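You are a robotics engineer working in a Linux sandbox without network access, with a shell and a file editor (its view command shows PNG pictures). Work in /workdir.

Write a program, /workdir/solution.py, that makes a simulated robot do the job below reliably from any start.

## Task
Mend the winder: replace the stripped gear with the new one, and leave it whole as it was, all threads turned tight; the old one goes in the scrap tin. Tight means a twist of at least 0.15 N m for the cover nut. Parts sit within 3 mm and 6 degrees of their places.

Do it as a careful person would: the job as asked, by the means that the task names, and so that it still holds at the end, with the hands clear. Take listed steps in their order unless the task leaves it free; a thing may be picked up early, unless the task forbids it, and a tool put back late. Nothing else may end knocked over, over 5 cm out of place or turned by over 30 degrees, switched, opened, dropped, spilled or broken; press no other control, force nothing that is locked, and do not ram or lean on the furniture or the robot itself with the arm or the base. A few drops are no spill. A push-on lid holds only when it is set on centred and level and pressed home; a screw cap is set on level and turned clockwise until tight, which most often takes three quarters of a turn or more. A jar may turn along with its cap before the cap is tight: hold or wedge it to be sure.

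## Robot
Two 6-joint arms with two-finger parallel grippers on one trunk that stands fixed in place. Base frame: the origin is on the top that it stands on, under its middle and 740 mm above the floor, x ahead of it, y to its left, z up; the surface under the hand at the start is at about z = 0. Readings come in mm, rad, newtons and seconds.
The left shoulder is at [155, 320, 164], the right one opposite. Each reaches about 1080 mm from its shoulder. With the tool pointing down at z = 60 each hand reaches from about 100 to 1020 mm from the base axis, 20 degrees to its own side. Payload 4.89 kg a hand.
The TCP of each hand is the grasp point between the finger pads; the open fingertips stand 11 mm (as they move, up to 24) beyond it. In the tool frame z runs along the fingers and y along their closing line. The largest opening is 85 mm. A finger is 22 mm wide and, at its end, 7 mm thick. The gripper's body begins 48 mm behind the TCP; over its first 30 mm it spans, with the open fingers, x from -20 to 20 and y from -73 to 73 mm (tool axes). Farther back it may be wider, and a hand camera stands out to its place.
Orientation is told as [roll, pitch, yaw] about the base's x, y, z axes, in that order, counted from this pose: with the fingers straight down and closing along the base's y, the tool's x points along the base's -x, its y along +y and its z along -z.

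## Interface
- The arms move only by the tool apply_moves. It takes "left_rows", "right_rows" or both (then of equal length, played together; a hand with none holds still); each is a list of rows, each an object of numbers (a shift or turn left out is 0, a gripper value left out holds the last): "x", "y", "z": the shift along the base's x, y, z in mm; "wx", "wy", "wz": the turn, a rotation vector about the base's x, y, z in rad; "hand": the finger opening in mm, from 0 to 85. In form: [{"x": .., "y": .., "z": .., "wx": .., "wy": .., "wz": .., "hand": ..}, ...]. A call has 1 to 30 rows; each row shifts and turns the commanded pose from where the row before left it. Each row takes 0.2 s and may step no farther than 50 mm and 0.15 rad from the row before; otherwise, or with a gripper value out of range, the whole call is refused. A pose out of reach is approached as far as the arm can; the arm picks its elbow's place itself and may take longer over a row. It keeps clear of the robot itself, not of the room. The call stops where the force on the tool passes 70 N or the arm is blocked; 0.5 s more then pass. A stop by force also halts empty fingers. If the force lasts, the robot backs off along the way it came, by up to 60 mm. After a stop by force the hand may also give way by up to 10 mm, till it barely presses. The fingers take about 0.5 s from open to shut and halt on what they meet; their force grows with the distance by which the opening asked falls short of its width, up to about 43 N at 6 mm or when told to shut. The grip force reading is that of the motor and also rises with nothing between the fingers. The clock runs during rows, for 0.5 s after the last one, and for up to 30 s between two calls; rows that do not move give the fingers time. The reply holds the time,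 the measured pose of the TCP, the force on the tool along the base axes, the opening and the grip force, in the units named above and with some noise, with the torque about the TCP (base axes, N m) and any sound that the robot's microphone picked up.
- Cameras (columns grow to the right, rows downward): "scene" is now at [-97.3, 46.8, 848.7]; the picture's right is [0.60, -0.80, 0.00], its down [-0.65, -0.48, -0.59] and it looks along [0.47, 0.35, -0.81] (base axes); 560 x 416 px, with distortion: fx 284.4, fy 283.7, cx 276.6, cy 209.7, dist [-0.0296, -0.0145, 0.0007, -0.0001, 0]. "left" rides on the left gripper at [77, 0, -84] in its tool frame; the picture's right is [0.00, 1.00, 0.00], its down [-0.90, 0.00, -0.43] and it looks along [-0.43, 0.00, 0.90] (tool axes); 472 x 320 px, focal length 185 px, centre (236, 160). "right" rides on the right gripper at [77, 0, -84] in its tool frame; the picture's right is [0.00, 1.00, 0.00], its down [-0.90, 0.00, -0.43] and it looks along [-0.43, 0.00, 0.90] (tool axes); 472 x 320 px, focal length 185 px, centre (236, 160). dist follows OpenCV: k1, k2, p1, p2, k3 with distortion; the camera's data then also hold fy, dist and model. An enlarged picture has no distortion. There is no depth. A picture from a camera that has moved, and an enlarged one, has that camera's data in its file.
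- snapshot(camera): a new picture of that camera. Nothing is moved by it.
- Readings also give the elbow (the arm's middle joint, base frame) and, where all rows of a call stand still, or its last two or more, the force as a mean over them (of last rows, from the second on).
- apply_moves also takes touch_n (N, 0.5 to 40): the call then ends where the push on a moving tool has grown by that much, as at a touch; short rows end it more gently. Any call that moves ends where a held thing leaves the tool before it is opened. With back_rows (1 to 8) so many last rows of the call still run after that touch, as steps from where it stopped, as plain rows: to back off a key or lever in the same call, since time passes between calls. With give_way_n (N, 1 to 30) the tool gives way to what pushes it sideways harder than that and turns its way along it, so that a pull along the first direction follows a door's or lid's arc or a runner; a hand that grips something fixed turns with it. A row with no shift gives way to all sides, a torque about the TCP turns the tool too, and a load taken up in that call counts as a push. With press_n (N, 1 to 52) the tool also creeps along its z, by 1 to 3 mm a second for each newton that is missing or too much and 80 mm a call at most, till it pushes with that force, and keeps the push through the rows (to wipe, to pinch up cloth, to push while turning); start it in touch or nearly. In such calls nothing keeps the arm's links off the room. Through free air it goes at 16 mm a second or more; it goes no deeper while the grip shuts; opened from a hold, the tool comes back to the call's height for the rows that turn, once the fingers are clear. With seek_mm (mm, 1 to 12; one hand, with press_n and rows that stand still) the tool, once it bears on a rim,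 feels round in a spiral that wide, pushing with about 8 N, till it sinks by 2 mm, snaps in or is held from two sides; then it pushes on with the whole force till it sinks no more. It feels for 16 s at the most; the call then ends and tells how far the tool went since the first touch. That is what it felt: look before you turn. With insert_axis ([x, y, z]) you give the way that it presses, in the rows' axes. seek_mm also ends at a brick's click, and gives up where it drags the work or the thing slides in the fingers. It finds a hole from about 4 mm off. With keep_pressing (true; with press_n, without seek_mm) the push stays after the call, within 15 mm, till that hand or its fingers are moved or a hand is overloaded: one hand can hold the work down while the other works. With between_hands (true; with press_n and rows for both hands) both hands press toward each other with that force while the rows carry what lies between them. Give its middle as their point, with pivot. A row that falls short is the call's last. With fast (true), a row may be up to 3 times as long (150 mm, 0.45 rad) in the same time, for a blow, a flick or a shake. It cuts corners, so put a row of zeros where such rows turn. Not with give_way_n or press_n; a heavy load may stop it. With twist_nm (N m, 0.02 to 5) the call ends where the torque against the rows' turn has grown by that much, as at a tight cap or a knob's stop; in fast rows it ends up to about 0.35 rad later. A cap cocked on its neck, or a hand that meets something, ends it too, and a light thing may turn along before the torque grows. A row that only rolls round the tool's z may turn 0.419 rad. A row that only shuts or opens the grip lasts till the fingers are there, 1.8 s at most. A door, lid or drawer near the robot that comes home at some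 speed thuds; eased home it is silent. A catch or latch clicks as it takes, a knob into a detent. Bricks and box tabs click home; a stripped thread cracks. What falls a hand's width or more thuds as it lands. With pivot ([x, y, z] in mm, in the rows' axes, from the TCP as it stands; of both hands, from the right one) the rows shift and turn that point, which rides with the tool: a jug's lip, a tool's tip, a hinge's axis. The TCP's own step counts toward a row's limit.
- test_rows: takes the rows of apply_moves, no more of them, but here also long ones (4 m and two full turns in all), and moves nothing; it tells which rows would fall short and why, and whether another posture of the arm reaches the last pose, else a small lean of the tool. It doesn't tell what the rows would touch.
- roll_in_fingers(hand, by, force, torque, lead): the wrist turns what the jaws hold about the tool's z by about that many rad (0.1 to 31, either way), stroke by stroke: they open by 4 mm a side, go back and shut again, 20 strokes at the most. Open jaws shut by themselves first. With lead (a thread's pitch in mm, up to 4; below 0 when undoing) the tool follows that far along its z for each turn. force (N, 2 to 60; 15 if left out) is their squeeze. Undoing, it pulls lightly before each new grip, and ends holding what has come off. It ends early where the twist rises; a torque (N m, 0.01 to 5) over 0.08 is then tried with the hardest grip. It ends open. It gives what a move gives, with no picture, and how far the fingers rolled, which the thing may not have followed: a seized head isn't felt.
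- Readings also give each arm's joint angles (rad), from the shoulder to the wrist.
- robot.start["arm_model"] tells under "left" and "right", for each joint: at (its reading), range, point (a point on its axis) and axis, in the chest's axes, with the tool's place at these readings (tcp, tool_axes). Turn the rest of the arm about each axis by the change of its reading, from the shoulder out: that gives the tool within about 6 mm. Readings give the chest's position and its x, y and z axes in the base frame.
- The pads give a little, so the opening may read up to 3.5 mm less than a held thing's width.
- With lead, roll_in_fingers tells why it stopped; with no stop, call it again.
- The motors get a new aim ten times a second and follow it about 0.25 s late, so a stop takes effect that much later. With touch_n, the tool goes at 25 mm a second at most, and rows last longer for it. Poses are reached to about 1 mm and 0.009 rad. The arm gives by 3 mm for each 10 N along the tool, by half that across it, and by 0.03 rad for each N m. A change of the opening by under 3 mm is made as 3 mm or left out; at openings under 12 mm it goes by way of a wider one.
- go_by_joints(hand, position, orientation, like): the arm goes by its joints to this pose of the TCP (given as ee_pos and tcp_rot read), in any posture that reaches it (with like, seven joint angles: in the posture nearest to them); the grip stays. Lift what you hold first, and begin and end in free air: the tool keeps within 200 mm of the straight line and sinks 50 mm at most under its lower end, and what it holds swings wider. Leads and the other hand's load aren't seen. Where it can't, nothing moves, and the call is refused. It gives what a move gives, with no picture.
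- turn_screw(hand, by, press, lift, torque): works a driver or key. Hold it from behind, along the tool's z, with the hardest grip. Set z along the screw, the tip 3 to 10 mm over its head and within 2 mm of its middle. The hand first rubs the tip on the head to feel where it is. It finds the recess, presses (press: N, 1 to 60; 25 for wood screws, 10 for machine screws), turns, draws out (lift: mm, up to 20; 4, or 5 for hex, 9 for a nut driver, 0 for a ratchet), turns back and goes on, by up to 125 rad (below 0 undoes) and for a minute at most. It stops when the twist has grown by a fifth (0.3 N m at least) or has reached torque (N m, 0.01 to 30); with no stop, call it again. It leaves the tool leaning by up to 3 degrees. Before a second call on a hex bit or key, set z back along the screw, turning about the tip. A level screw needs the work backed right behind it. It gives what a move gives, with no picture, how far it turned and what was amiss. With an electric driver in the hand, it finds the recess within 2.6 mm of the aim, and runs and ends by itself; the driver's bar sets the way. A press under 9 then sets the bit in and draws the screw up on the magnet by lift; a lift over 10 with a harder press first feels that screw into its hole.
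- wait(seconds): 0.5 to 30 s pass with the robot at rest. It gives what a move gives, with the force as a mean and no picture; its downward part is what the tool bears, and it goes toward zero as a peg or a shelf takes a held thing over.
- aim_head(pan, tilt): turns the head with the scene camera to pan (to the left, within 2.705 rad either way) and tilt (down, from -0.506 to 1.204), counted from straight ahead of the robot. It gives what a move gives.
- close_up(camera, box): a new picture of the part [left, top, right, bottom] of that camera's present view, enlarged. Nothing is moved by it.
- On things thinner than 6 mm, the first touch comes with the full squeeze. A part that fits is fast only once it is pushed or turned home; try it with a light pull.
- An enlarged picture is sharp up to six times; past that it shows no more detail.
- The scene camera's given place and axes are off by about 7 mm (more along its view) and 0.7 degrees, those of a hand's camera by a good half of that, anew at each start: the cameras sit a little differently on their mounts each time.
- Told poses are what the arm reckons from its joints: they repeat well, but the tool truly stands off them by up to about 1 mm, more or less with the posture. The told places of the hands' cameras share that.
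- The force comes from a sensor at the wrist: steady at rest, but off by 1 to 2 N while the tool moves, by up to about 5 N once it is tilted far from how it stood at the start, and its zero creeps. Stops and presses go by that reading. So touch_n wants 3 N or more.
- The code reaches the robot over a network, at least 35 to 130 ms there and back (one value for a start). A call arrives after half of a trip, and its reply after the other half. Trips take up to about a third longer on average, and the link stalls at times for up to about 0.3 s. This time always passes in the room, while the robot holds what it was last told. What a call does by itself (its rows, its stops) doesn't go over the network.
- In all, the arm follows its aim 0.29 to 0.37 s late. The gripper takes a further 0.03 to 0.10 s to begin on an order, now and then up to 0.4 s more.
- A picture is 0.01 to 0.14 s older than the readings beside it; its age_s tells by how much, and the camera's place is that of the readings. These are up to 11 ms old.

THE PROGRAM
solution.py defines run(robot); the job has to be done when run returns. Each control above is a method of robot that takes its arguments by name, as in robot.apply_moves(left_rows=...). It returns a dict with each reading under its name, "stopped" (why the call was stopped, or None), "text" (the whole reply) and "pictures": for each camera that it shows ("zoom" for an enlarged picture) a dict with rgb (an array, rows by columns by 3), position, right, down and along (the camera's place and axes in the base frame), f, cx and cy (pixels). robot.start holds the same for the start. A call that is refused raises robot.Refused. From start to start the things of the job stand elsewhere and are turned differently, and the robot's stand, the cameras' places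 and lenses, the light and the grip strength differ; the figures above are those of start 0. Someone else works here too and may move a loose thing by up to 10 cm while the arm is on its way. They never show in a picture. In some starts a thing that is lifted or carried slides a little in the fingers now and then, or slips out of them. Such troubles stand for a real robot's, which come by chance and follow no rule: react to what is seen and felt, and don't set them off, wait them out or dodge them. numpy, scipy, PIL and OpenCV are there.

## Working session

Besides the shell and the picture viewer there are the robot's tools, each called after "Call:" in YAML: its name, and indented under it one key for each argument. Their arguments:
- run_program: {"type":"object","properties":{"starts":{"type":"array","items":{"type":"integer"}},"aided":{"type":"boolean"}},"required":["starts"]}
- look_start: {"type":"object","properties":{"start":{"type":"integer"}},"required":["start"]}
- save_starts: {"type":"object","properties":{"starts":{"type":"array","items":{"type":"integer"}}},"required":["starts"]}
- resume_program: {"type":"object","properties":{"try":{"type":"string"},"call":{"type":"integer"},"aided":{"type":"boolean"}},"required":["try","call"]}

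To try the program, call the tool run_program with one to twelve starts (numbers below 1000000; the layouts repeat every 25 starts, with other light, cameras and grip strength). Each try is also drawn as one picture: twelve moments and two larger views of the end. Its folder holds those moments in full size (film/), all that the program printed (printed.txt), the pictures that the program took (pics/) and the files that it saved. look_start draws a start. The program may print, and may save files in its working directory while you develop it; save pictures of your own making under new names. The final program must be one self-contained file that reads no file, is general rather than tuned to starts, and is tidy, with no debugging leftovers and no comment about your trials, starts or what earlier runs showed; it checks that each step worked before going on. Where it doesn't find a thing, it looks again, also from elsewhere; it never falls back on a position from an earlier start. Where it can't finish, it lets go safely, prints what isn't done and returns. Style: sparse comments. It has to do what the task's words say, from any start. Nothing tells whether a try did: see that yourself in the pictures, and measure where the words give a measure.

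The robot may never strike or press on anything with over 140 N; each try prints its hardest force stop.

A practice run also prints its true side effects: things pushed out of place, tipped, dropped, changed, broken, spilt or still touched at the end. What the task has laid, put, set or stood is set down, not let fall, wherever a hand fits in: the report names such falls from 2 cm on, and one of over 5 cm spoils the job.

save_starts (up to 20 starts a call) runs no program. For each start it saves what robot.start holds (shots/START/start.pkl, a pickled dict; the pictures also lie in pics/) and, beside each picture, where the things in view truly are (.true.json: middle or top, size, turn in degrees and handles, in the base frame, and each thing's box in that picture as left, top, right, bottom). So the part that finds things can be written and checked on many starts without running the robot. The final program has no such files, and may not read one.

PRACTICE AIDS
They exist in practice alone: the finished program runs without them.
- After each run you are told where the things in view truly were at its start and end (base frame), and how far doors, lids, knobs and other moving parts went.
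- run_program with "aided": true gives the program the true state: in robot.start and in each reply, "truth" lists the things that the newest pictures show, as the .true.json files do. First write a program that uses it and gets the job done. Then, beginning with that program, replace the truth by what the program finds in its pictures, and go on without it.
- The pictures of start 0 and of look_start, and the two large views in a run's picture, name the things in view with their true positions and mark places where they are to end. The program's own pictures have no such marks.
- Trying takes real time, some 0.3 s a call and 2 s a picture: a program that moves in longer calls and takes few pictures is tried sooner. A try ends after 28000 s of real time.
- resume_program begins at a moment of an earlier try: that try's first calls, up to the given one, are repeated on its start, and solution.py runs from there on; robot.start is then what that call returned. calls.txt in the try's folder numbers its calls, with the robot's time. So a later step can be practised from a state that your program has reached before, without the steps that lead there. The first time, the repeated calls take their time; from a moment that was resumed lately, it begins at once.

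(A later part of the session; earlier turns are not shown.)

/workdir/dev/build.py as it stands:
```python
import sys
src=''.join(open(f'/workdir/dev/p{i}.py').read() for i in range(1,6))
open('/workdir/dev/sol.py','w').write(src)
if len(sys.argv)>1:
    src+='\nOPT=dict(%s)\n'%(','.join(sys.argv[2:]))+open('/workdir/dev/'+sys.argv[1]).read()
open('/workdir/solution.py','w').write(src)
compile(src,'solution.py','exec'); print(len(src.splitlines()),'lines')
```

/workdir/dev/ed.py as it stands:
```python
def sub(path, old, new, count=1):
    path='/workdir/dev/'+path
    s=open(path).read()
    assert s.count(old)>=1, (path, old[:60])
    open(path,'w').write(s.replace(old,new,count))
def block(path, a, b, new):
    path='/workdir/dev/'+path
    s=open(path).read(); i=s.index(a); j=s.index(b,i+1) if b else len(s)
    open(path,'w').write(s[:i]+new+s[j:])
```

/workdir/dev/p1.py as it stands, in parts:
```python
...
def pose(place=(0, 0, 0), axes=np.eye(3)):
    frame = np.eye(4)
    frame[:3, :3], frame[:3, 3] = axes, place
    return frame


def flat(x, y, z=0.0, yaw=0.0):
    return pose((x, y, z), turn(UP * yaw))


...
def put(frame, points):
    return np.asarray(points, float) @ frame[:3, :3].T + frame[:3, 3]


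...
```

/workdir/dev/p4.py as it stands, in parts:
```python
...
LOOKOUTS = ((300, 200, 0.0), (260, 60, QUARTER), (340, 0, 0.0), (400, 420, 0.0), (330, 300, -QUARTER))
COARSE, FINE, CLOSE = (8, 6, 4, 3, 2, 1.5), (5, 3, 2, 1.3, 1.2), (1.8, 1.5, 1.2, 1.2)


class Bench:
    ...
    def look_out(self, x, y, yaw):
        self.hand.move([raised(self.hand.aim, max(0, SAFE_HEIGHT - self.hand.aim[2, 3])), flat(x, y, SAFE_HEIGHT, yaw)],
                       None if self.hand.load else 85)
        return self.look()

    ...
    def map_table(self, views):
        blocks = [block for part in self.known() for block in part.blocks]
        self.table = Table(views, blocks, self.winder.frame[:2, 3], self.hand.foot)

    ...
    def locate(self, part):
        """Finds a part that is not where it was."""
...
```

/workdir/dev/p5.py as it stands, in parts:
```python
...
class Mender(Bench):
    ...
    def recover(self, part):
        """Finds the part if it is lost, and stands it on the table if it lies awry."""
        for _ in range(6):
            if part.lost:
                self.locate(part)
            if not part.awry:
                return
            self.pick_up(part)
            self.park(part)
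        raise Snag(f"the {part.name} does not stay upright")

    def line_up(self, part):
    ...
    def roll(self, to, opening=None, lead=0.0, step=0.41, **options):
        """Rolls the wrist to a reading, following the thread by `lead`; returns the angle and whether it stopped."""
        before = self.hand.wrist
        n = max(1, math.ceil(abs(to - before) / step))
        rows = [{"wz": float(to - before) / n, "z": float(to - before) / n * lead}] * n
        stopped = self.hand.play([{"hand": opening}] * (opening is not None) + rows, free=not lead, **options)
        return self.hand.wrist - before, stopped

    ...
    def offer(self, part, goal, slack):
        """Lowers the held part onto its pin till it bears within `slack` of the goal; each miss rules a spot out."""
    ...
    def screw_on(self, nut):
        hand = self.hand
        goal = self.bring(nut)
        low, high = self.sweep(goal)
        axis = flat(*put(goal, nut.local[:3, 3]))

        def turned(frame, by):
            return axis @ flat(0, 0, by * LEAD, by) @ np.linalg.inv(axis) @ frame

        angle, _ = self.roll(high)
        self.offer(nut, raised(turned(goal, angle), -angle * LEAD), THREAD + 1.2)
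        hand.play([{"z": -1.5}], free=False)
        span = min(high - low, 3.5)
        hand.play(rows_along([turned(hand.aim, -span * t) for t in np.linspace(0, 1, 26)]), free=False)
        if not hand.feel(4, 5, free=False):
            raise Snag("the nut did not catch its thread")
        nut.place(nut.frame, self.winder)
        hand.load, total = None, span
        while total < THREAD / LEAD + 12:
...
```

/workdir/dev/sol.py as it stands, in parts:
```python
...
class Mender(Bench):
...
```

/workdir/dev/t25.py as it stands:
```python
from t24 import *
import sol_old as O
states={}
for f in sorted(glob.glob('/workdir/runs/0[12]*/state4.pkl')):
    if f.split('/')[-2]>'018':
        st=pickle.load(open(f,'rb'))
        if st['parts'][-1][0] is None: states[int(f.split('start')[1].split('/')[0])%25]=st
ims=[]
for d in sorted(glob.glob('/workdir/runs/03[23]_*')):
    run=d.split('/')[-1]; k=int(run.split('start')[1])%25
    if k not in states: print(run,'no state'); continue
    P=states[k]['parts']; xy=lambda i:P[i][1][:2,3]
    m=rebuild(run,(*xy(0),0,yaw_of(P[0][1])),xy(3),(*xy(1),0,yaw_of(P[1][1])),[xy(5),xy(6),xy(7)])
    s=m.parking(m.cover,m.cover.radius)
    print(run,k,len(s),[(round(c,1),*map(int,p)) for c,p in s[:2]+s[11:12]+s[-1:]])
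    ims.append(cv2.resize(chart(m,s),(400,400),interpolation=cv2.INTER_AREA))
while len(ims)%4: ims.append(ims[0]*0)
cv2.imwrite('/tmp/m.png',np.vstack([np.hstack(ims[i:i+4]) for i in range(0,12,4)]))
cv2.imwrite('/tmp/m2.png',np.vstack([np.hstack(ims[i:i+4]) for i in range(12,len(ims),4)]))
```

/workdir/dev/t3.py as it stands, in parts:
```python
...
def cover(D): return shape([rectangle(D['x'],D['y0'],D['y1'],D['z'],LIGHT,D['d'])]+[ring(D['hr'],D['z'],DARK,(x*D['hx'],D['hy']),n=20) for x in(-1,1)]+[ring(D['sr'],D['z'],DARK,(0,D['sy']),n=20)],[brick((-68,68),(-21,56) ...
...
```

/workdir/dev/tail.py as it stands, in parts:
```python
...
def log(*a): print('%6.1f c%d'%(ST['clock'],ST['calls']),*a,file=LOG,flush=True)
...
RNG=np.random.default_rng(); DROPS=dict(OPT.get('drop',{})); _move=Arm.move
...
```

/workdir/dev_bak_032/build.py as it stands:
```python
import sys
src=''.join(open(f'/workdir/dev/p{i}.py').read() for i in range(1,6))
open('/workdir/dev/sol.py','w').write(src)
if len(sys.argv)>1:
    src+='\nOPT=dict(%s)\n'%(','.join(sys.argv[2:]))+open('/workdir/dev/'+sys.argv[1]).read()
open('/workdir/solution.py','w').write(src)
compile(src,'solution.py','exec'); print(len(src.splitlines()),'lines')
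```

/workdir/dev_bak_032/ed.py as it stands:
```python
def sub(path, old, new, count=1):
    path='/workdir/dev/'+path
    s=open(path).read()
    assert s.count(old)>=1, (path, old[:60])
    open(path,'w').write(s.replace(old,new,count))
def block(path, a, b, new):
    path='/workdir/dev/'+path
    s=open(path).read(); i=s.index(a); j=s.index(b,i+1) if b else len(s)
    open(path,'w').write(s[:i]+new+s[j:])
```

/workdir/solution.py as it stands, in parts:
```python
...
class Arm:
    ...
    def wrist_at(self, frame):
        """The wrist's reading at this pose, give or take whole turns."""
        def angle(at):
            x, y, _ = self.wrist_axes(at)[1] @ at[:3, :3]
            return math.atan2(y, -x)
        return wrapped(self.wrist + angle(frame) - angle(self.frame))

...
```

View /tmp/m.png

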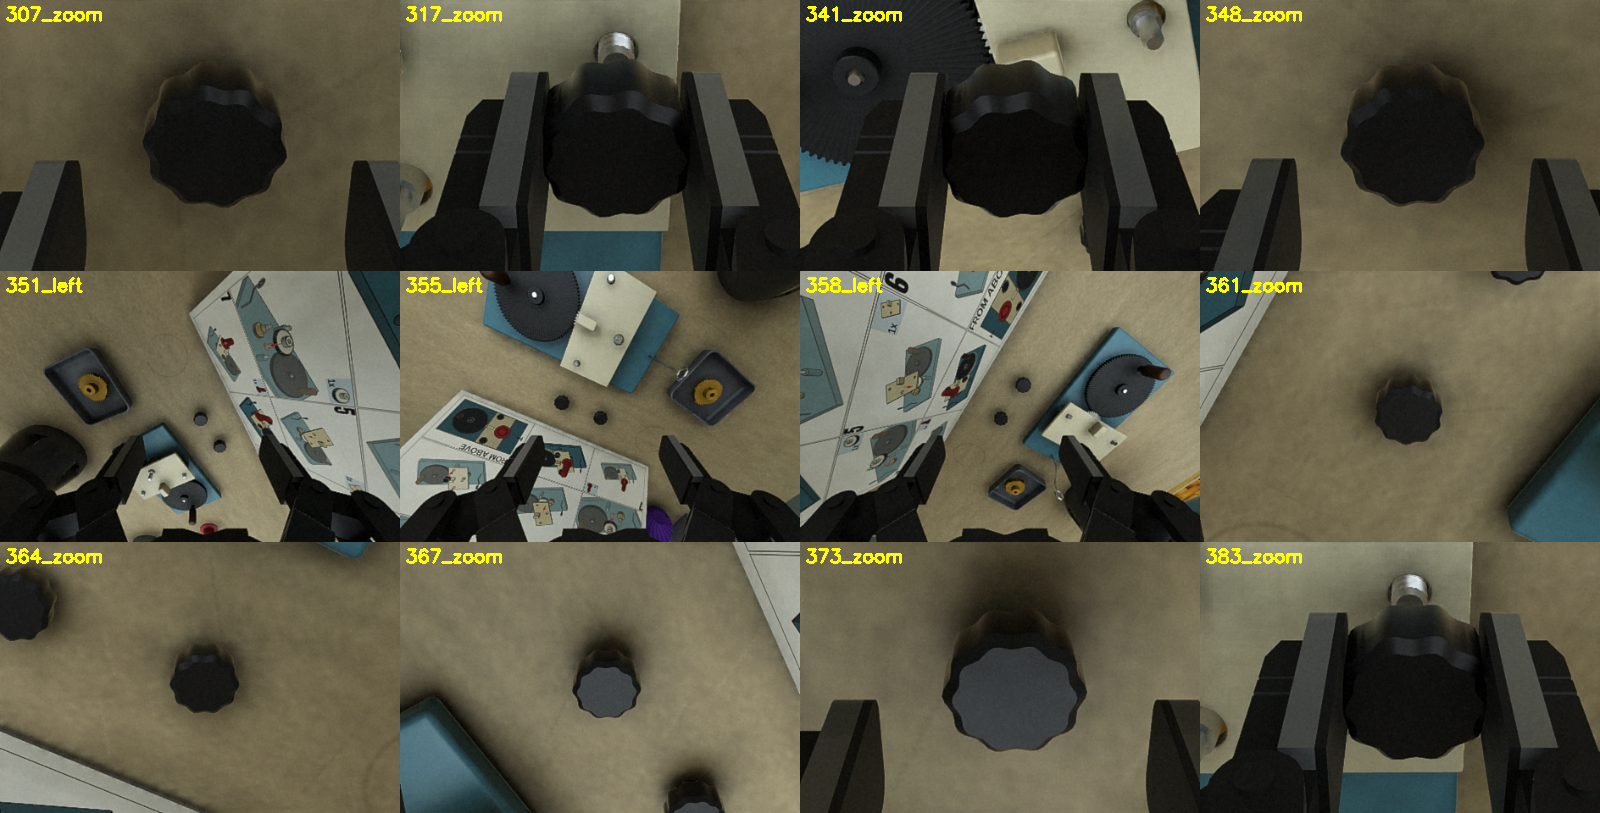

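```bash
cd /workdir/dev; python3 - <<'E'
from ed import *
sub('p5.py','''        angle, _ = self.roll(high)
        self.offer(nut''','''        angle = high - hand.wrist_at(goal)
        self.roll(high)
        self.offer(nut''')
sub('p4.py','''                self.locate(part)
        self.map_table(wide)
''','''                self.locate(part)
        self.map_table(wide)
        for lookout in LOOKOUTS[1:]:
            if np.sum(self.table.room > self.cover.radius + 10) < ROOMY:
                wide.append(self.look_out(*lookout))
                self.map_table(wide)
''')
sub('p4.py','''(1.8, 1.5, 1.2, 1.2)
''','''(1.8, 1.5, 1.2, 1.2)
ROOMY = 1000  # cells of the chart on which the cover has room
''')
E
python3 build.py; cp ../solution_032.py ../solution.py
sed -i 's/print(run,k,len(s),.*/print(k,np.sum(m.table.room>m.cover.radius+10),end="; ")/' t25.py; python3 t25.py; cat tail.py
```

```text
1677 lines
8 3182; 2 2903; 24 2731; 4 3859; 19 3839; 10 3187; 13 3251; 16 3031; 21 3485; 6 3518; 0 2921; 9 2661; 1 2956; 3 3087; 5 3681; 7 3056; 11 2652; 12 2469; 14 3322; 15 3338; 17 2908; 18 3249; 20 2177; 23 3060; import pickle, time, traceback
np.set_printoptions(precision=2,suppress=True,linewidth=220)
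LOG=open('log.txt','w'); ST=dict(truth=None,clock=0,n=0,calls=0,tests=0,t0=time.time())
def log(*a): print('%6.1f c%d'%(ST['clock'],ST['calls']),*a,file=LOG,flush=True)
class Proxy:
    def __init__(s,r): s._r=r
    def __getattr__(s,k):
        f=getattr(s._r,k)
        if k in('start','Refused'): return f
        def g(**kw):
            if ST['clock']>OPT.get('cap',9999) or ST['tests']>1500: raise RuntimeError('cap')
            r=f(**kw); ST['calls']+=1; ST['clock']=r.get('clock',ST['clock'])
            if r.get('truth') is not None and k in('snapshot','close_up'): ST['truth']=r['truth']
            if k in('snapshot','close_up'): ST['pic']=r['pictures']['zoom' if k=='close_up' else kw['camera']]
            if k=='test_rows':
                ST['tests']+=1
                if 'every row is in reach' not in r['text']: log('      test',r['text'][:130].replace('\n',' '))
            if k=='apply_moves':
                sd='left' if 'left_rows' in kw else 'right'; rows=kw[sd+'_rows']
                ex=[l[:150] for l in r['text'].split('\n') if not l.startswith(('left_','right_','clock','chest','head pan','left joints','right joints','stopped in'))]
                log('      mv',sd[0],len(rows),{a:b for a,b in kw.items() if 'rows' not in a} or '','p',r[sd+'_ee_pos'],r[sd+'_tcp_rot'],'F',r[sd+'_force'],'Mz',r[sd+'_moment'][2],'g',r[sd+'_finger_gap'],(r['stopped'] or '')[10:75],ex or '')
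            return r
        return g
NAMES={'winder':('ball winder',(0,-14.5,55.5)),'scrap tin':('scrap tin',(0,0,12)),'stripped gear':('stripped gear',(0,0,11)),'new gear':('gear',(0,0,11)),'cover':('gear cover',(0,17.4,11.5)),'nut':('cover nut',(0,0,10)),'core':('winding core',(0,0,39))}
def err(part):
    if part.local is None: return ''
    n,o=NAMES[part.name]; c=put(part.frame,o); out='at %s y%.0f t%.0f'%(part.frame[:3,3].round(1),np.degrees(yaw_of(part.frame)),np.degrees(tilt_of(part.frame)))
    ts=[t for t in ST['truth'] or [] if t['name']==n and 'centre' in t]
    if ts:
        t=min(ts,key=lambda t:np.linalg.norm(t['centre']-c)); out+=' ERR %s true y%.0f t%.0f'%((c-t['centre']).round(1),t['yaw']+90,t['tilt'])
    return out
_fit=fit; FITS=[]
def fit(*a,**k):
    r=_fit(*a,**k); FITS.append((round(float(r[1]),2),round(float(r[2]),2))); return r
def wrap(cls,name,depth):
    f=getattr(cls,name)
    def g(self,*a,**k):
        part=next((x for x in a if isinstance(x,Part)),None); del FITS[:]
        if depth<2: log('  '*depth+'>',name,part.name if part else '')
        before=part.local.copy() if name=='check_hold' else None
        r=f(self,*a,**k)
        log('  '*depth+'<',name,part.name if part else '',r if isinstance(r,(bool,np.bool_,list)) else '',err(part) if part else '',sorted(FITS)[::-1][:3] if depth==2 else '',
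            '' if before is None else 'd %s %s'%((part.local-before)[:3,3],np.degrees(Rotation.from_matrix(part.local[:3,:3]@before[:3,:3].T).as_rotvec()).round(1)))
        return r
    setattr(cls,name,g)
for n in('take','park','line_up','close_on','bring','offer','locate','pull_core','unscrew','tighten','sweep','hunt','examine','pick_up','scan','nudge','drag','set_down'): wrap(Mender,n,1)
for n in('sight','find','check_hold'): wrap(Mender,n,2)
_look=Mender.look
def look(self,points=None):
    v=_look(self,points); ST['n']+=1
    part=None if points is None else next((p for p in self.parts if p.local is not None and len(p.points)==len(points) and np.allclose(p.cloud,points)),None)
    pickle.dump(dict(pic=ST['pic'],tool=v.tool,gap=v.gap,gain=self.gain,mount=self.mount.copy(),truth=ST['truth'],part=part and self.parts.index(part),held=self.hand.load and self.parts.index(self.hand.load),
        frames=[None if p.local is None or p.lost else p.frame for p in self.parts]),open('v%03d_%s.pkl'%(ST['n'],part.name.split()[0] if part else 'all' if points is None else 'spot'),'wb'))
    log('    view',ST['n']); return v
Mender.look=look
def state(m):
    return dict(mount=m.mount,gain=m.gain,table=m.table and m.table.__dict__,eye=m.eye,load=m.hand.load and m.parts.index(m.hand.load),parts=[(None if p.on is None else 'hand' if p.on is m.hand else m.parts.index(p.on),p.local,p.lost) for p in m.parts])
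def restore(m,s):
    m.mount[:]=s['mount']; m.gain=s['gain']; m.eye=s['eye']; m.table=Table.__new__(Table); m.table.__dict__=s['table']; m.hand.load=s['load'] and m.parts[s['load']]
    for p,(on,l,lost) in zip(m.parts,s['parts']): p.on=None if on is None else m.hand if on=='hand' else m.parts[on]; p.local=l; p.lost=lost
_att=Mender.attempt; _steps=Mender.steps
def attempt(self,step,*a):
    k=ST['step']=ST.get('step',OPT.get('first',0)-1)+1
    pickle.dump(state(self),open('state%d.pkl'%k,'wb'))
    log('STEP',k,step.__name__,'real %.0f'%(time.time()-ST['t0'])); r=_att(self,step,*a)
    if step.__name__=='survey':
        log('mount',np.degrees(self.mount[:3]),self.mount[3:],'gain',self.gain,FITS[-1:]); [log('   ',p.name,err(p)) for p in(self.winder,self.new,self.tin)]
    return r
Mender.attempt=attempt
def steps(self):
    if 'STATE' in globals(): restore(self,pickle.loads(STATE))
    if 'only' in OPT: return [_steps(self)[k] for k in OPT['only']]
    return _steps(self)[OPT.get('first',0):OPT.get('last',99)]
Mender.steps=steps
import builtins
def print(*a,**k):
    if 'file' not in k and str(a[0]).startswith(('Setback','Stopped')): log('SNAG',*a)
    builtins.print(*a,**k)
_best=Silhouettes.best
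def best(self,rounds=3):
    r=_best(self,rounds)
    if r[0]>.3 or rounds==3: log('      sil',rounds,'%.2f'%r[0],put(r[1],self.part.middle).round(0),'t%.0f'%np.degrees(tilt_of(r[1])),'n',len(self.patches))
    return r
Silhouettes.best=best
RNG=np.random.default_rng(); DROPS=dict(OPT.get('drop',{})); _move=Arm.move
def move(self,stops,opening=None,step=48.0):
    p=self.load
    if p and DROPS.get(p.name) and np.linalg.norm((stops[-1]-self.aim)[:2,3])>60 and RNG.random()<OPT.get('chance',1):
        DROPS[p.name]-=1; fr=self.path(stops,28.0); d=np.array([np.linalg.norm((f-fr[0])[:2,3]) for f in fr])
        k=int(np.argmax(d>RNG.uniform(0.02,OPT.get('far',.9))*d[-1])); rows=rows_along(fr[:k+2]); rows[k-1]['hand']=min(85,self.gap+25)
        log('DROP',p.name,(fr[k]@p.local)[:3,3].round(0)); self.play(rows+[STILL]); self.play([{'z':45.}]*2); self.play([{'hand':0}])
    return _move(self,stops,opening,step)
Arm.move=move
_close=Mender.close_on; _hold=Mender.hold; _push=Arm.push; _pick=Mender.pick_up
SL=dict(slide=RNG.random()<OPT.get('slide',0),nosnap=RNG.random()<OPT.get('nosnap',0),nudge=RNG.random()<OPT.get('nudge',0),by=0)
def close_on(self,part,goal,width):
    if SL['slide'] and part is self.core and part.on is None and not part.awry:
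        SL['slide']=False; SL['by']=RNG.uniform(8,26); log('SLIDE',SL['by']); goal=raised(goal,SL['by']); width-=SL['by']*.11
    return _close(self,part,goal,width)
def hold(self,part):
    _hold(self,part); part.local[2,3]+=SL['by']; SL['by']=0
def push(self,force,steps,step):
    if force==34 and SL['nosnap']: SL['nosnap']=False; log('NOSNAP'); force=9
    return _push(self,force,steps,step)
def pick_up(self,part):
    if SL['nudge']: SL['nudge']=False; log('NUDGE'); self.nudge(part); raise Snag('nudged')
    return _pick(self,part)
Mender.close_on=close_on; Mender.hold=hold; Arm.push=push; Mender.pick_up=pick_up
_run=run
def run(robot):
    ST['truth']=robot.start.get('truth')
    if 'left' not in robot.start.get('pictures',{}): robot.start['pictures']=robot.snapshot(camera='left')['pictures']
    try: _run(Proxy(robot))
    except Exception: print(traceback.format_exc()[-400:] if 'cap' not in traceback.format_exc()[-9:] else 'cap')
    print('t',ST['clock'],'real %.0f'%(time.time()-ST['t0']),'tests',ST['tests'],'views',ST['n'])
```

```bash
cd /workdir/dev; python3 - <<'E'
from ed import *
sub('tail.py','_run=run\n','''if RNG.random()<OPT.get('roomy',0): ROOMY=10**6; log('ROOMY')
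_parking=Mender.parking; _bring=Mender.bring
def parking(self,part,radius):
    r=_parking(self,part,radius)
    if part is self.cover and OPT.get('farpark') and len(r)>14:
        k=int(RNG.integers(12,len(r)-1)); log('FARPARK',r[k:]); r=[(c+20*(i<k),s) for i,(c,s) in enumerate(r)]
    return r
def bring(self,part):
    g=_bring(self,part)
    if part in self.nuts and OPT.get('spin'):
        a=pose(put(g,part.local[:3,3])); by=RNG.choice([-.35,.35]); log('SPIN',by); g=a@flat(0,0,0,by)@np.linalg.inv(a)@g
    return g
Mender.parking=parking; Mender.bring=bring
_run=run
''')
E
python3 build.py tail.py cap=1600 roomy=0.5 farpark=1 spin=1
```

```text
1807 lines
```

Call:
run_program:
  starts: [128,134,137,138,145,127,132,136,148,147,130,125]
  aided: true

```text
start 128: the program ran to its end; ended at 583 s after 357 calls; force stops 0; side effects: none; picture: runs/034_start128/film.png
truly, at the start (base frame, mm): crank wheel middle [310.0, 120.0, 46.0], turned -90.0 degrees; spindle pinion middle [310.0, 240.0, 43.0], turned -90.0 degrees; gear middle [172.0, 91.0, 11.0], turned 41.0 degrees; gear cover middle [310.0, 217.0, 55.0], turned -90.0 degrees; cover nut middle [256.0, 200.0, 58.0], turned -90.0 degrees; cover nut middle [364.0, 200.0, 58.0], turned -90.0 degrees; winding core middle [310.0, 240.0, 91.0], turned -90.0 degrees; stripped gear middle [310.0, 200.0, 31.0], turned -90.0 degrees; scrap tin top [411.0, 450.0, 4.0], turned -61.0 degrees; scrap tin middle [411.0, 450.0, 12.0], turned -61.0 degrees; practice yarn middle [690.0, 550.0, 44.0], turned -76.0 degrees; ball winder middle [310.0, 185.0, 55.0], turned -90.0 degrees; leaflet middle [626.0, 176.0, 133.0], turned -89.0 degrees; spares box middle [690.0, 740.0, 60.0], turned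 -86.0 degrees
truly, at the end (base frame, mm): crank wheel middle [310.0, 120.0, 46.0], turned -90.0 degrees; gear middle [309.0, 200.0, 31.0], turned 25.0 degrees; gear cover middle [310.0, 217.0, 54.0], turned -90.0 degrees; cover nut middle [256.0, 200.0, 58.0], turned 64.0 degrees; cover nut middle [364.0, 200.0, 58.0], turned 61.0 degrees; winding core middle [309.0, 240.0, 91.0], turned -90.0 degrees; stripped gear middle [410.0, 450.0, 15.0], turned -45.0 degrees; scrap tin top [411.0, 450.0, 4.0], turned -61.0 degrees; ball winder middle [310.0, 185.0, 55.0], turned -90.0 degrees; scrap tin middle [411.0, 450.0, 12.0], turned -61.0 degrees; leaflet middle [626.0, 176.0, 133.0], turned -89.0 degrees; spares box middle [690.0, -370.0, 60.0], turned -93.0 degrees
A cover nut is tightened to 0.40 N m.
A cover nut is tightened to 0.47 N m.
The winder is mended.
t 582.6 real 2762 tests 34 views 82

start 134: the program ran to its end; ended at 623 s after 439 calls; force stops 0; side effects: none; picture: runs/034_start134/film.png
truly, at the start (base frame, mm): crank wheel middle [260.0, 170.0, 46.0], turned -90.0 degrees; gear middle [153.0, -7.0, 11.0], turned 17.0 degrees; gear cover middle [260.0, 267.0, 55.0], turned -90.0 degrees; cover nut middle [206.0, 250.0, 58.0], turned -90.0 degrees; cover nut middle [314.0, 250.0, 58.0], turned -90.0 degrees; winding core middle [260.0, 290.0, 91.0], turned -90.0 degrees; stripped gear middle [260.0, 250.0, 31.0], turned -90.0 degrees; scrap tin top [346.0, 498.0, 4.0], turned -52.0 degrees; practice yarn middle [640.0, 600.0, 44.0], turned -76.0 degrees; scrap tin middle [346.0, 498.0, 12.0], turned -52.0 degrees; spares box middle [640.0, 790.0, 60.0], turned -86.0 degrees; leaflet middle [550.0, 265.0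, 133.0], turned -89.0 degrees; ball winder middle [260.0, 235.0, 55.0], turned -90.0 degrees
truly, at the end (base frame, mm): crank wheel middle [260.0, 170.0, 46.0], turned -90.0 degrees; gear middle [260.0, 249.0, 31.0], turned 2.0 degrees; gear cover middle [261.0, 266.0, 55.0], turned -90.0 degrees; cover nut middle [206.0, 250.0, 58.0], turned -79.0 degrees; cover nut middle [314.0, 250.0, 58.0], turned 36.0 degrees; winding core middle [260.0, 290.0, 91.0], turned -90.0 degrees; stripped gear middle [347.0, 497.0, 15.0], turned -45.0 degrees; scrap tin top [346.0, 498.0, 4.0], turned -52.0 degrees; ball winder middle [260.0, 235.0, 55.0], turned -90.0 degrees; leaflet middle [550.0, 265.0, 133.0], turned -89.0 degrees; spares box middle [640.0, -320.0, 60.0], turned -93.0 degrees; scrap tin middle [346.0, 498.0, 12.0], turned -52.0 degrees
A cover nut is tightened to 0.37 N m.
A cover nut is tightened to 0.31 N m.
The winder is mended.
t 623.2 real 3063 tests 62 views 78

start 137: the program ran to its end; ended at 648 s after 441 calls; force stops 0; side effects: none; picture: runs/034_start137/film.png
truly, at the start (base frame, mm): crank wheel middle [260.0, 170.0, 46.0], turned -90.0 degrees; gear middle [359.0, 36.0, 11.0], turned -49.0 degrees; gear cover middle [260.0, 267.0, 55.0], turned -90.0 degrees; cover nut middle [206.0, 250.0, 58.0], turned -90.0 degrees; cover nut middle [314.0, 250.0, 58.0], turned -90.0 degrees; winding core middle [260.0, 290.0, 91.0], turned -90.0 degrees; stripped gear middle [260.0, 250.0, 31.0], turned -90.0 degrees; practice yarn middle [640.0, 600.0, 44.0], turned -76.0 degrees; leaflet middle [564.0, 282.0, 133.0], turned -92.0 degrees; spares box middle [640.0, 790.0, 60.0], turned -86.0 degrees; scrap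 tin middle [263.0, 483.0, 12.0], turned -98.0 degrees; ball winder middle [260.0, 235.0, 55.0], turned -90.0 degrees
truly, at the end (base frame, mm): crank wheel middle [260.0, 170.0, 46.0], turned -90.0 degrees; gear middle [260.0, 250.0, 31.0], turned -80.0 degrees; gear cover middle [260.0, 268.0, 54.0], turned -90.0 degrees; cover nut middle [206.0, 250.0, 58.0], turned -65.0 degrees; cover nut middle [314.0, 250.0, 58.0], turned 57.0 degrees; winding core middle [260.0, 290.0, 91.0], turned -90.0 degrees; stripped gear middle [266.0, 483.0, 15.0], turned 0.0 degrees; scrap tin top [263.0, 483.0, 4.0], turned -98.0 degrees; ball winder middle [260.0, 235.0, 55.0], turned -90.0 degrees; leaflet middle [564.0, 282.0, 133.0], turned -92.0 degrees; scrap tin middle [263.0, 483.0, 12.0], turned -98.0 degrees; spares box middle [640.0, -320.0, 60.0], turned -93.0 degrees
A cover nut is tightened to 0.37 N m.
A cover nut is tightened to 0.42 N m.
The winder is mended.
t 647.5 real 3080 tests 64 views 80

start 138: the program ran to its end; ended at 587 s after 363 calls; force stops 0; side effects: none; picture: runs/034_start138/film.png
truly, at the start (base frame, mm): crank wheel middle [310.0, 120.0, 46.0], turned -90.0 degrees; spindle pinion middle [310.0, 240.0, 43.0], turned -90.0 degrees; gear middle [241.0, -91.0, 11.0], turned 15.0 degrees; gear cover middle [310.0, 217.0, 55.0], turned -90.0 degrees; cover nut middle [256.0, 200.0, 58.0], turned -90.0 degrees; cover nut middle [364.0, 200.0, 58.0], turned -90.0 degrees; winding core middle [310.0, 240.0, 91.0], turned -90.0 degrees; stripped gear middle [310.0, 200.0, 31.0], turned -90.0 degrees; scrap tin top [250.0, 402.0, 4.0], turned -98.0 degrees; leaflet middle [580.0, 189.0, 133.0], turned -75.0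 degrees; scrap tin middle [250.0, 402.0, 12.0], turned -98.0 degrees; ball winder middle [310.0, 185.0, 55.0], turned -90.0 degrees; practice yarn middle [690.0, 550.0, 44.0], turned -76.0 degrees
truly, at the end (base frame, mm): crank wheel middle [309.0, 119.0, 46.0], turned -90.0 degrees; gear middle [309.0, 199.0, 31.0], turned 16.0 degrees; gear cover middle [309.0, 216.0, 54.0], turned -90.0 degrees; cover nut middle [255.0, 199.0, 58.0], turned 27.0 degrees; cover nut middle [363.0, 199.0, 58.0], turned 40.0 degrees; winding core middle [309.0, 239.0, 91.0], turned -90.0 degrees; stripped gear middle [251.0, 400.0, 15.0], turned 0.0 degrees; scrap tin top [250.0, 402.0, 4.0], turned -98.0 degrees; ball winder middle [309.0, 185.0, 55.0], turned -90.0 degrees; leaflet middle [580.0, 189.0, 133.0], turned -75.0 degrees; scrap tin middle [250.0, 402.0, 12.0], turned -98.0 degrees; spares box middle [690.0, -370.0, 60.0], turned -93.0 degrees
A cover nut is tightened to 0.31 N m.
A cover nut is tightened to 0.42 N m.
The winder is mended.
t 587.4 real 2843 tests 34 views 78

start 145: the program ran to its end; ended at 545 s after 358 calls; force stops 0; side effects: none; picture: runs/034_start145/film.png
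truly, at the start (base frame, mm): crank wheel middle [310.0, 120.0, 46.0], turned -90.0 degrees; spindle pinion middle [310.0, 240.0, 43.0], turned -90.0 degrees; gear middle [253.0, -64.0, 11.0], turned 119.0 degrees; gear cover middle [310.0, 217.0, 55.0], turned -90.0 degrees; cover nut middle [256.0, 200.0, 58.0], turned -90.0 degrees; cover nut middle [364.0, 200.0, 58.0], turned -90.0 degrees; winding core middle [310.0, 240.0, 91.0], turned -90.0 degrees; stripped gear middle [310.0, 200.0, 31.0], turned -90.0 degrees; scrap tin top [400.0, 496.0, 4.0], turned -75.0 degrees; leaflet middle [630.0, 223.0, 133.0], turned -98.0 degrees; scrap tin middle [400.0, 496.0, 12.0], turned -75.0 degrees; ball winder middle [310.0, 185.0, 55.0], turned -90.0 degrees; practice yarn middle [690.0, 550.0, 44.0], turned -76.0 degrees
truly, at the end (base frame, mm): crank wheel middle [309.0, 121.0, 46.0], turned -90.0 degrees; gear middle [309.0, 201.0, 31.0], turned 105.0 degrees; gear cover middle [309.0, 219.0, 54.0], turned -90.0 degrees; cover nut middle [255.0, 201.0, 58.0], turned 75.0 degrees; cover nut middle [363.0, 201.0, 58.0], turned 60.0 degrees; winding core middle [309.0, 240.0, 91.0], turned -90.0 degrees; stripped gear middle [400.0, 496.0, 15.0], turned -45.0 degrees; scrap tin top [400.0, 496.0, 4.0], turned -75.0 degrees; ball winder middle [309.0, 186.0, 55.0], turned -90.0 degrees; leaflet middle [630.0, 223.0, 133.0], turned -98.0 degrees; spares box middle [690.0, -370.0, 60.0], turned -93.0 degrees; scrap tin middle [400.0, 496.0, 12.0], turned -75.0 degrees
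A cover nut is tightened to 0.32 N m.
A cover nut is tightened to 0.30 N m.
The winder is mended.
t 545.3 real 2698 tests 36 views 80

start 127: the program ran to its end; ended at 592 s after 422 calls; force stops 0; side effects: none; picture: runs/034_start127/film.png
truly, at the start (base frame, mm): crank wheel middle [260.0, 170.0, 46.0], turned -90.0 degrees; gear middle [387.0, 176.0, 11.0], turned -85.0 degrees; gear cover middle [260.0, 268.0, 55.0], turned -90.0 degrees; cover nut middle [206.0, 250.0, 58.0], turned -90.0 degrees; cover nut middle [314.0, 250.0, 58.0], turned -90.0 degrees; winding core middle [260.0, 290.0, 91.0], turned -90.0 degrees; stripped gear middle [260.0, 250.0, 31.0], turned -90.0 degrees; scrap tin top [355.0, 493.0, 4.0], turned -121.0 degrees; practice yarn middle [640.0, 600.0, 44.0], turned -76.0 degrees; scrap tin middle [355.0, 493.0, 12.0], turned -121.0 degrees; leaflet middle [553.0, 263.0, 133.0], turned -88.0 degrees; ball winder middle [260.0, 235.0, 55.0], turned -90.0 degrees; spares box middle [640.0, 790.0, 60.0], turned -86.0 degrees
truly, at the end (base frame, mm): crank wheel middle [260.0, 170.0, 46.0], turned -90.0 degrees; gear middle [259.0, 250.0, 31.0], turned -129.0 degrees; gear cover middle [260.0, 267.0, 54.0], turned -90.0 degrees; cover nut middle [205.0, 249.0, 58.0], turned -64.0 degrees; cover nut middle [313.0, 250.0, 58.0], turned 122.0 degrees; winding core middle [260.0, 289.0, 91.0], turned -90.0 degrees; stripped gear middle [353.0, 492.0, 15.0], turned -45.0 degrees; scrap tin top [355.0, 493.0, 4.0], turned -121.0 degrees; ball winder middle [259.0, 235.0, 55.0], turned -90.0 degrees; leaflet middle [553.0, 263.0, 133.0], turned -88.0 degrees; spares box middle [640.0, -320.0, 60.0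], turned -93.0 degrees; scrap tin middle [355.0, 493.0, 12.0], turned -121.0 degrees
A cover nut is tightened to 0.44 N m.
A cover nut is tightened to 0.39 N m.
The winder is mended.
t 591.6 real 2784 tests 64 views 80

start 132: the program ran to its end; ended at 622 s after 430 calls; force stops 0; side effects: none; picture: runs/034_start132/film.png
truly, at the start (base frame, mm): crank wheel middle [260.0, 170.0, 46.0], turned -90.0 degrees; gear middle [402.0, 89.0, 11.0], turned -173.0 degrees; gear cover middle [260.0, 267.0, 55.0], turned -90.0 degrees; cover nut middle [206.0, 250.0, 58.0], turned -90.0 degrees; cover nut middle [314.0, 250.0, 58.0], turned -90.0 degrees; winding core middle [260.0, 290.0, 91.0], turned -90.0 degrees; stripped gear middle [260.0, 250.0, 31.0], turned -90.0 degrees; scrap tin top [304.0, 471.0, 4.0], turned -108.0 degrees; scrap tin middle [304.0, 471.0, 12.0], turned -108.0 degrees; leaflet middle [590.0, 236.0, 133.0], turned -85.0 degrees; practice yarn middle [640.0, 600.0, 44.0], turned -76.0 degrees; ball winder middle [260.0, 235.0, 55.0], turned -90.0 degrees
truly, at the end (base frame, mm): crank wheel middle [259.0, 171.0, 46.0], turned -90.0 degrees; gear middle [259.0, 251.0, 31.0], turned 142.0 degrees; gear cover middle [259.0, 269.0, 54.0], turned -90.0 degrees; cover nut middle [205.0, 251.0, 58.0], turned -57.0 degrees; cover nut middle [313.0, 251.0, 58.0], turned 46.0 degrees; winding core middle [259.0, 291.0, 91.0], turned -90.0 degrees; stripped gear middle [304.0, 470.0, 15.0], turned -45.0 degrees; scrap tin top [304.0, 471.0, 4.0], turned -108.0 degrees; ball winder middle [259.0, 236.0, 55.0], turned -90.0 degrees; scrap tin middle [304.0, 471.0, 12.0], turned -108.0 degrees; spares box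 middle [640.0, -320.0, 60.0], turned -93.0 degrees; leaflet middle [590.0, 236.0, 133.0], turned -85.0 degrees
A cover nut is tightened to 0.34 N m.
A cover nut is tightened to 0.36 N m.
The winder is mended.
t 621.6 real 3028 tests 62 views 82

start 136: the program ran to its end; ended at 710 s after 437 calls; force stops 0; side effects: none; picture: runs/034_start136/film.png
truly, at the start (base frame, mm): crank wheel middle [310.0, 170.0, 46.0], turned -90.0 degrees; gear middle [319.0, 34.0, 11.0], turned 54.0 degrees; gear cover middle [310.0, 267.0, 55.0], turned -90.0 degrees; cover nut middle [256.0, 250.0, 58.0], turned -90.0 degrees; cover nut middle [364.0, 250.0, 58.0], turned -90.0 degrees; winding core middle [310.0, 290.0, 91.0], turned -90.0 degrees; stripped gear middle [310.0, 250.0, 31.0], turned -90.0 degrees; scrap tin top [389.0, 516.0, 4.0], turned -88.0 degrees; leaflet middle [585.0, 102.0, 133.0], turned -74.0 degrees; scrap tin middle [389.0, 516.0, 12.0], turned -88.0 degrees; ball winder middle [310.0, 235.0, 55.0], turned -90.0 degrees
truly, at the end (base frame, mm): crank wheel middle [310.0, 170.0, 46.0], turned -90.0 degrees; gear middle [310.0, 250.0, 31.0], turned 39.0 degrees; gear cover middle [311.0, 267.0, 55.0], turned -90.0 degrees; cover nut middle [256.0, 250.0, 58.0], turned 18.0 degrees; cover nut middle [364.0, 250.0, 58.0], turned 56.0 degrees; winding core middle [310.0, 290.0, 91.0], turned -94.0 degrees; stripped gear middle [389.0, 515.0, 15.0], turned -45.0 degrees; scrap tin top [389.0, 516.0, 4.0], turned -88.0 degrees; ball winder middle [310.0, 235.0, 55.0], turned -90.0 degrees; scrap tin middle [389.0, 516.0, 12.0], turned -88.0 degrees; leaflet middle [589.0, 99.0, 133.0], turned -75.0 degrees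; spares box middle [690.0, -320.0, 60.0], turned -93.0 degrees
Setback: the core did not come to stand.
Setback: the core did not come to stand.
Setback: the core did not come to stand.
Setback: the core did not come to stand.
Setback: the core did not come to stand.
Setback: the core left the fingers.
A cover nut is tightened to 0.44 N m.
Setback: the fingers met something over the nut.
A cover nut is tightened to 0.36 N m.
The winder is mended.
t 709.9 real 3164 tests 53 views 102

start 148: the program ran to its end; ended at 551 s after 341 calls; force stops 0; side effects: none; picture: runs/034_start148/film.png
truly, at the start (base frame, mm): crank wheel middle [310.0, 170.0, 46.0], turned -90.0 degrees; spindle pinion middle [310.0, 290.0, 43.0], turned -90.0 degrees; gear middle [176.0, 161.0, 11.0], turned -150.0 degrees; gear cover middle [310.0, 268.0, 55.0], turned -90.0 degrees; cover nut middle [256.0, 250.0, 58.0], turned -90.0 degrees; cover nut middle [364.0, 250.0, 58.0], turned -90.0 degrees; winding core middle [310.0, 290.0, 91.0], turned -90.0 degrees; scrap tin top [388.0, 562.0, 4.0], turned -79.0 degrees; scrap tin middle [388.0, 562.0, 12.0], turned -79.0 degrees; leaflet middle [628.0, 195.0, 133.0], turned -96.0 degrees; practice yarn middle [690.0, 600.0, 44.0], turned -76.0 degrees; spares box middle [690.0, 790.0, 60.0], turned -86.0 degrees; ball winder middle [310.0, 235.0, 55.0], turned -90.0 degrees
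truly, at the end (base frame, mm): crank wheel middle [309.0, 170.0, 46.0], turned -90.0 degrees; gear middle [309.0, 250.0, 31.0], turned -164.0 degrees; gear cover middle [309.0, 267.0, 54.0], turned -90.0 degrees; cover nut middle [255.0, 250.0, 58.0], turned 26.0 degrees; cover nut middle [363.0, 250.0, 58.0], turned 46.0 degrees; winding core middle [309.0, 290.0, 91.0], turned -90.0 degrees; stripped gear middle [385.0, 560.0, 15.0], turned -44.0 degrees; scrap tin top [388.0, 562.0, 4.0], turned -79.0 degrees; ball winder middle [309.0, 235.0, 55.0], turned -90.0 degrees; leaflet middle [628.0, 195.0, 133.0], turned -96.0 degrees; spares box middle [690.0, -320.0, 60.0], turned -93.0 degrees; scrap tin middle [388.0, 562.0, 12.0], turned -79.0 degrees
A cover nut is tightened to 0.40 N m.
A cover nut is tightened to 0.39 N m.
The winder is mended.
t 551.2 real 2633 tests 34 views 78

start 147: the program ran to its end; ended at 570 s after 377 calls; force stops 0; side effects: none; picture: runs/034_start147/film.png
truly, at the start (base frame, mm): crank wheel middle [310.0, 120.0, 46.0], turned -90.0 degrees; spindle pinion middle [310.0, 240.0, 43.0], turned -90.0 degrees; gear middle [457.0, 154.0, 11.0], turned -12.0 degrees; gear cover middle [310.0, 218.0, 55.0], turned -90.0 degrees; cover nut middle [256.0, 200.0, 58.0], turned -90.0 degrees; cover nut middle [364.0, 200.0, 58.0], turned -90.0 degrees; winding core middle [310.0, 240.0, 91.0], turned -90.0 degrees; stripped gear middle [310.0, 200.0, 31.0], turned -90.0 degrees; scrap tin top [274.0, 458.0, 4.0], turned -86.0 degrees; leaflet middle [627.0, 81.0, 133.0], turned -93.0 degrees; scrap tin middle [274.0, 458.0, 12.0], turned -86.0 degrees; ball winder middle [310.0, 185.0, 55.0],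 turned -90.0 degrees; practice yarn middle [690.0, 550.0, 44.0], turned -76.0 degrees
truly, at the end (base frame, mm): crank wheel middle [310.0, 121.0, 46.0], turned -90.0 degrees; gear middle [310.0, 202.0, 31.0], turned -72.0 degrees; gear cover middle [310.0, 219.0, 54.0], turned -90.0 degrees; cover nut middle [256.0, 201.0, 58.0], turned 22.0 degrees; cover nut middle [364.0, 202.0, 58.0], turned 45.0 degrees; winding core middle [309.0, 242.0, 91.0], turned -89.0 degrees; stripped gear middle [278.0, 457.0, 15.0], turned 0.0 degrees; scrap tin top [274.0, 458.0, 4.0], turned -86.0 degrees; ball winder middle [310.0, 187.0, 55.0], turned -90.0 degrees; scrap tin middle [274.0, 458.0, 12.0], turned -86.0 degrees; spares box middle [690.0, -370.0, 60.0], turned -93.0 degrees; leaflet middle [627.0, 81.0, 133.0], turned -93.0 degrees
A cover nut is tightened to 0.41 N m.
A cover nut is tightened to 0.34 N m.
The winder is mended.
t 570.0 real 2658 tests 34 views 82

start 130: the program ran to its end; ended at 538 s after 351 calls; force stops 0; side effects: none; picture: runs/034_start130/film.png
truly, at the start (base frame, mm): crank wheel middle [310.0, 70.0, 46.0], turned -90.0 degrees; gear middle [181.0, -79.0, 11.0], turned 135.0 degrees; gear cover middle [310.0, 167.0, 55.0], turned -90.0 degrees; cover nut middle [256.0, 150.0, 58.0], turned -90.0 degrees; cover nut middle [364.0, 150.0, 58.0], turned -90.0 degrees; winding core middle [310.0, 190.0, 91.0], turned -90.0 degrees; scrap tin top [365.0, 361.0, 4.0], turned -83.0 degrees; leaflet middle [634.0, 183.0, 133.0], turned -88.0 degrees; practice yarn middle [690.0, 500.0, 44.0], turned -76.0 degrees; spares box middle [690.0, 690.0, 60.0], turned -86.0 degrees; scrap tin middle [365.0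, 361.0, 12.0], turned -83.0 degrees; ball winder middle [310.0, 135.0, 55.0], turned -90.0 degrees
truly, at the end (base frame, mm): crank wheel middle [310.0, 70.0, 46.0], turned -90.0 degrees; gear middle [309.0, 150.0, 31.0], turned 124.0 degrees; gear cover middle [310.0, 167.0, 54.0], turned -90.0 degrees; cover nut middle [256.0, 150.0, 58.0], turned 16.0 degrees; cover nut middle [364.0, 150.0, 58.0], turned 69.0 degrees; winding core middle [310.0, 190.0, 91.0], turned -78.0 degrees; stripped gear middle [364.0, 360.0, 15.0], turned -45.0 degrees; scrap tin top [365.0, 361.0, 4.0], turned -83.0 degrees; ball winder middle [310.0, 135.0, 55.0], turned -90.0 degrees; scrap tin middle [365.0, 361.0, 12.0], turned -83.0 degrees; leaflet middle [634.0, 183.0, 133.0], turned -88.0 degrees; spares box middle [690.0, -420.0, 60.0], turned -93.0 degrees
A cover nut is tightened to 0.42 N m.
A cover nut is tightened to 0.39 N m.
The winder is mended.
t 537.8 real 2562 tests 34 views 78

start 125: the program ran to its end; ended at 553 s after 345 calls; force stops 0; side effects: none; picture: runs/034_start125/film.png
truly, at the start (base frame, mm): crank wheel middle [310.0, 170.0, 46.0], turned -90.0 degrees; spindle pinion middle [310.0, 290.0, 43.0], turned -90.0 degrees; gear middle [363.0, 36.0, 11.0], turned 36.0 degrees; gear cover middle [310.0, 267.0, 55.0], turned -90.0 degrees; cover nut middle [256.0, 250.0, 58.0], turned -90.0 degrees; cover nut middle [364.0, 250.0, 58.0], turned -90.0 degrees; winding core middle [310.0, 290.0, 91.0], turned -90.0 degrees; stripped gear middle [310.0, 250.0, 31.0], turned -90.0 degrees; scrap tin top [346.0, 542.0, 4.0], turned -62.0 degrees; scrap tin middle [346.0, 542.0, 12.0], turned -62.0 degrees; practice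 yarn middle [690.0, 600.0, 44.0], turned -76.0 degrees; leaflet middle [632.0, 275.0, 133.0], turned -92.0 degrees; ball winder middle [310.0, 235.0, 55.0], turned -90.0 degrees
truly, at the end (base frame, mm): crank wheel middle [310.0, 170.0, 46.0], turned -90.0 degrees; gear middle [310.0, 250.0, 31.0], turned 21.0 degrees; gear cover middle [311.0, 267.0, 55.0], turned -90.0 degrees; cover nut middle [256.0, 250.0, 58.0], turned 81.0 degrees; cover nut middle [364.0, 250.0, 58.0], turned 62.0 degrees; winding core middle [310.0, 290.0, 91.0], turned -89.0 degrees; stripped gear middle [348.0, 542.0, 15.0], turned -45.0 degrees; scrap tin top [346.0, 542.0, 4.0], turned -62.0 degrees; ball winder middle [310.0, 235.0, 55.0], turned -90.0 degrees; leaflet middle [632.0, 275.0, 133.0], turned -92.0 degrees; scrap tin middle [346.0, 542.0, 12.0], turned -62.0 degrees; spares box middle [690.0, -320.0, 60.0], turned -93.0 degrees
A cover nut is tightened to 0.37 N m.
A cover nut is tightened to 0.33 N m.
The winder is mended.
t 552.8 real 2473 tests 34 views 78
```

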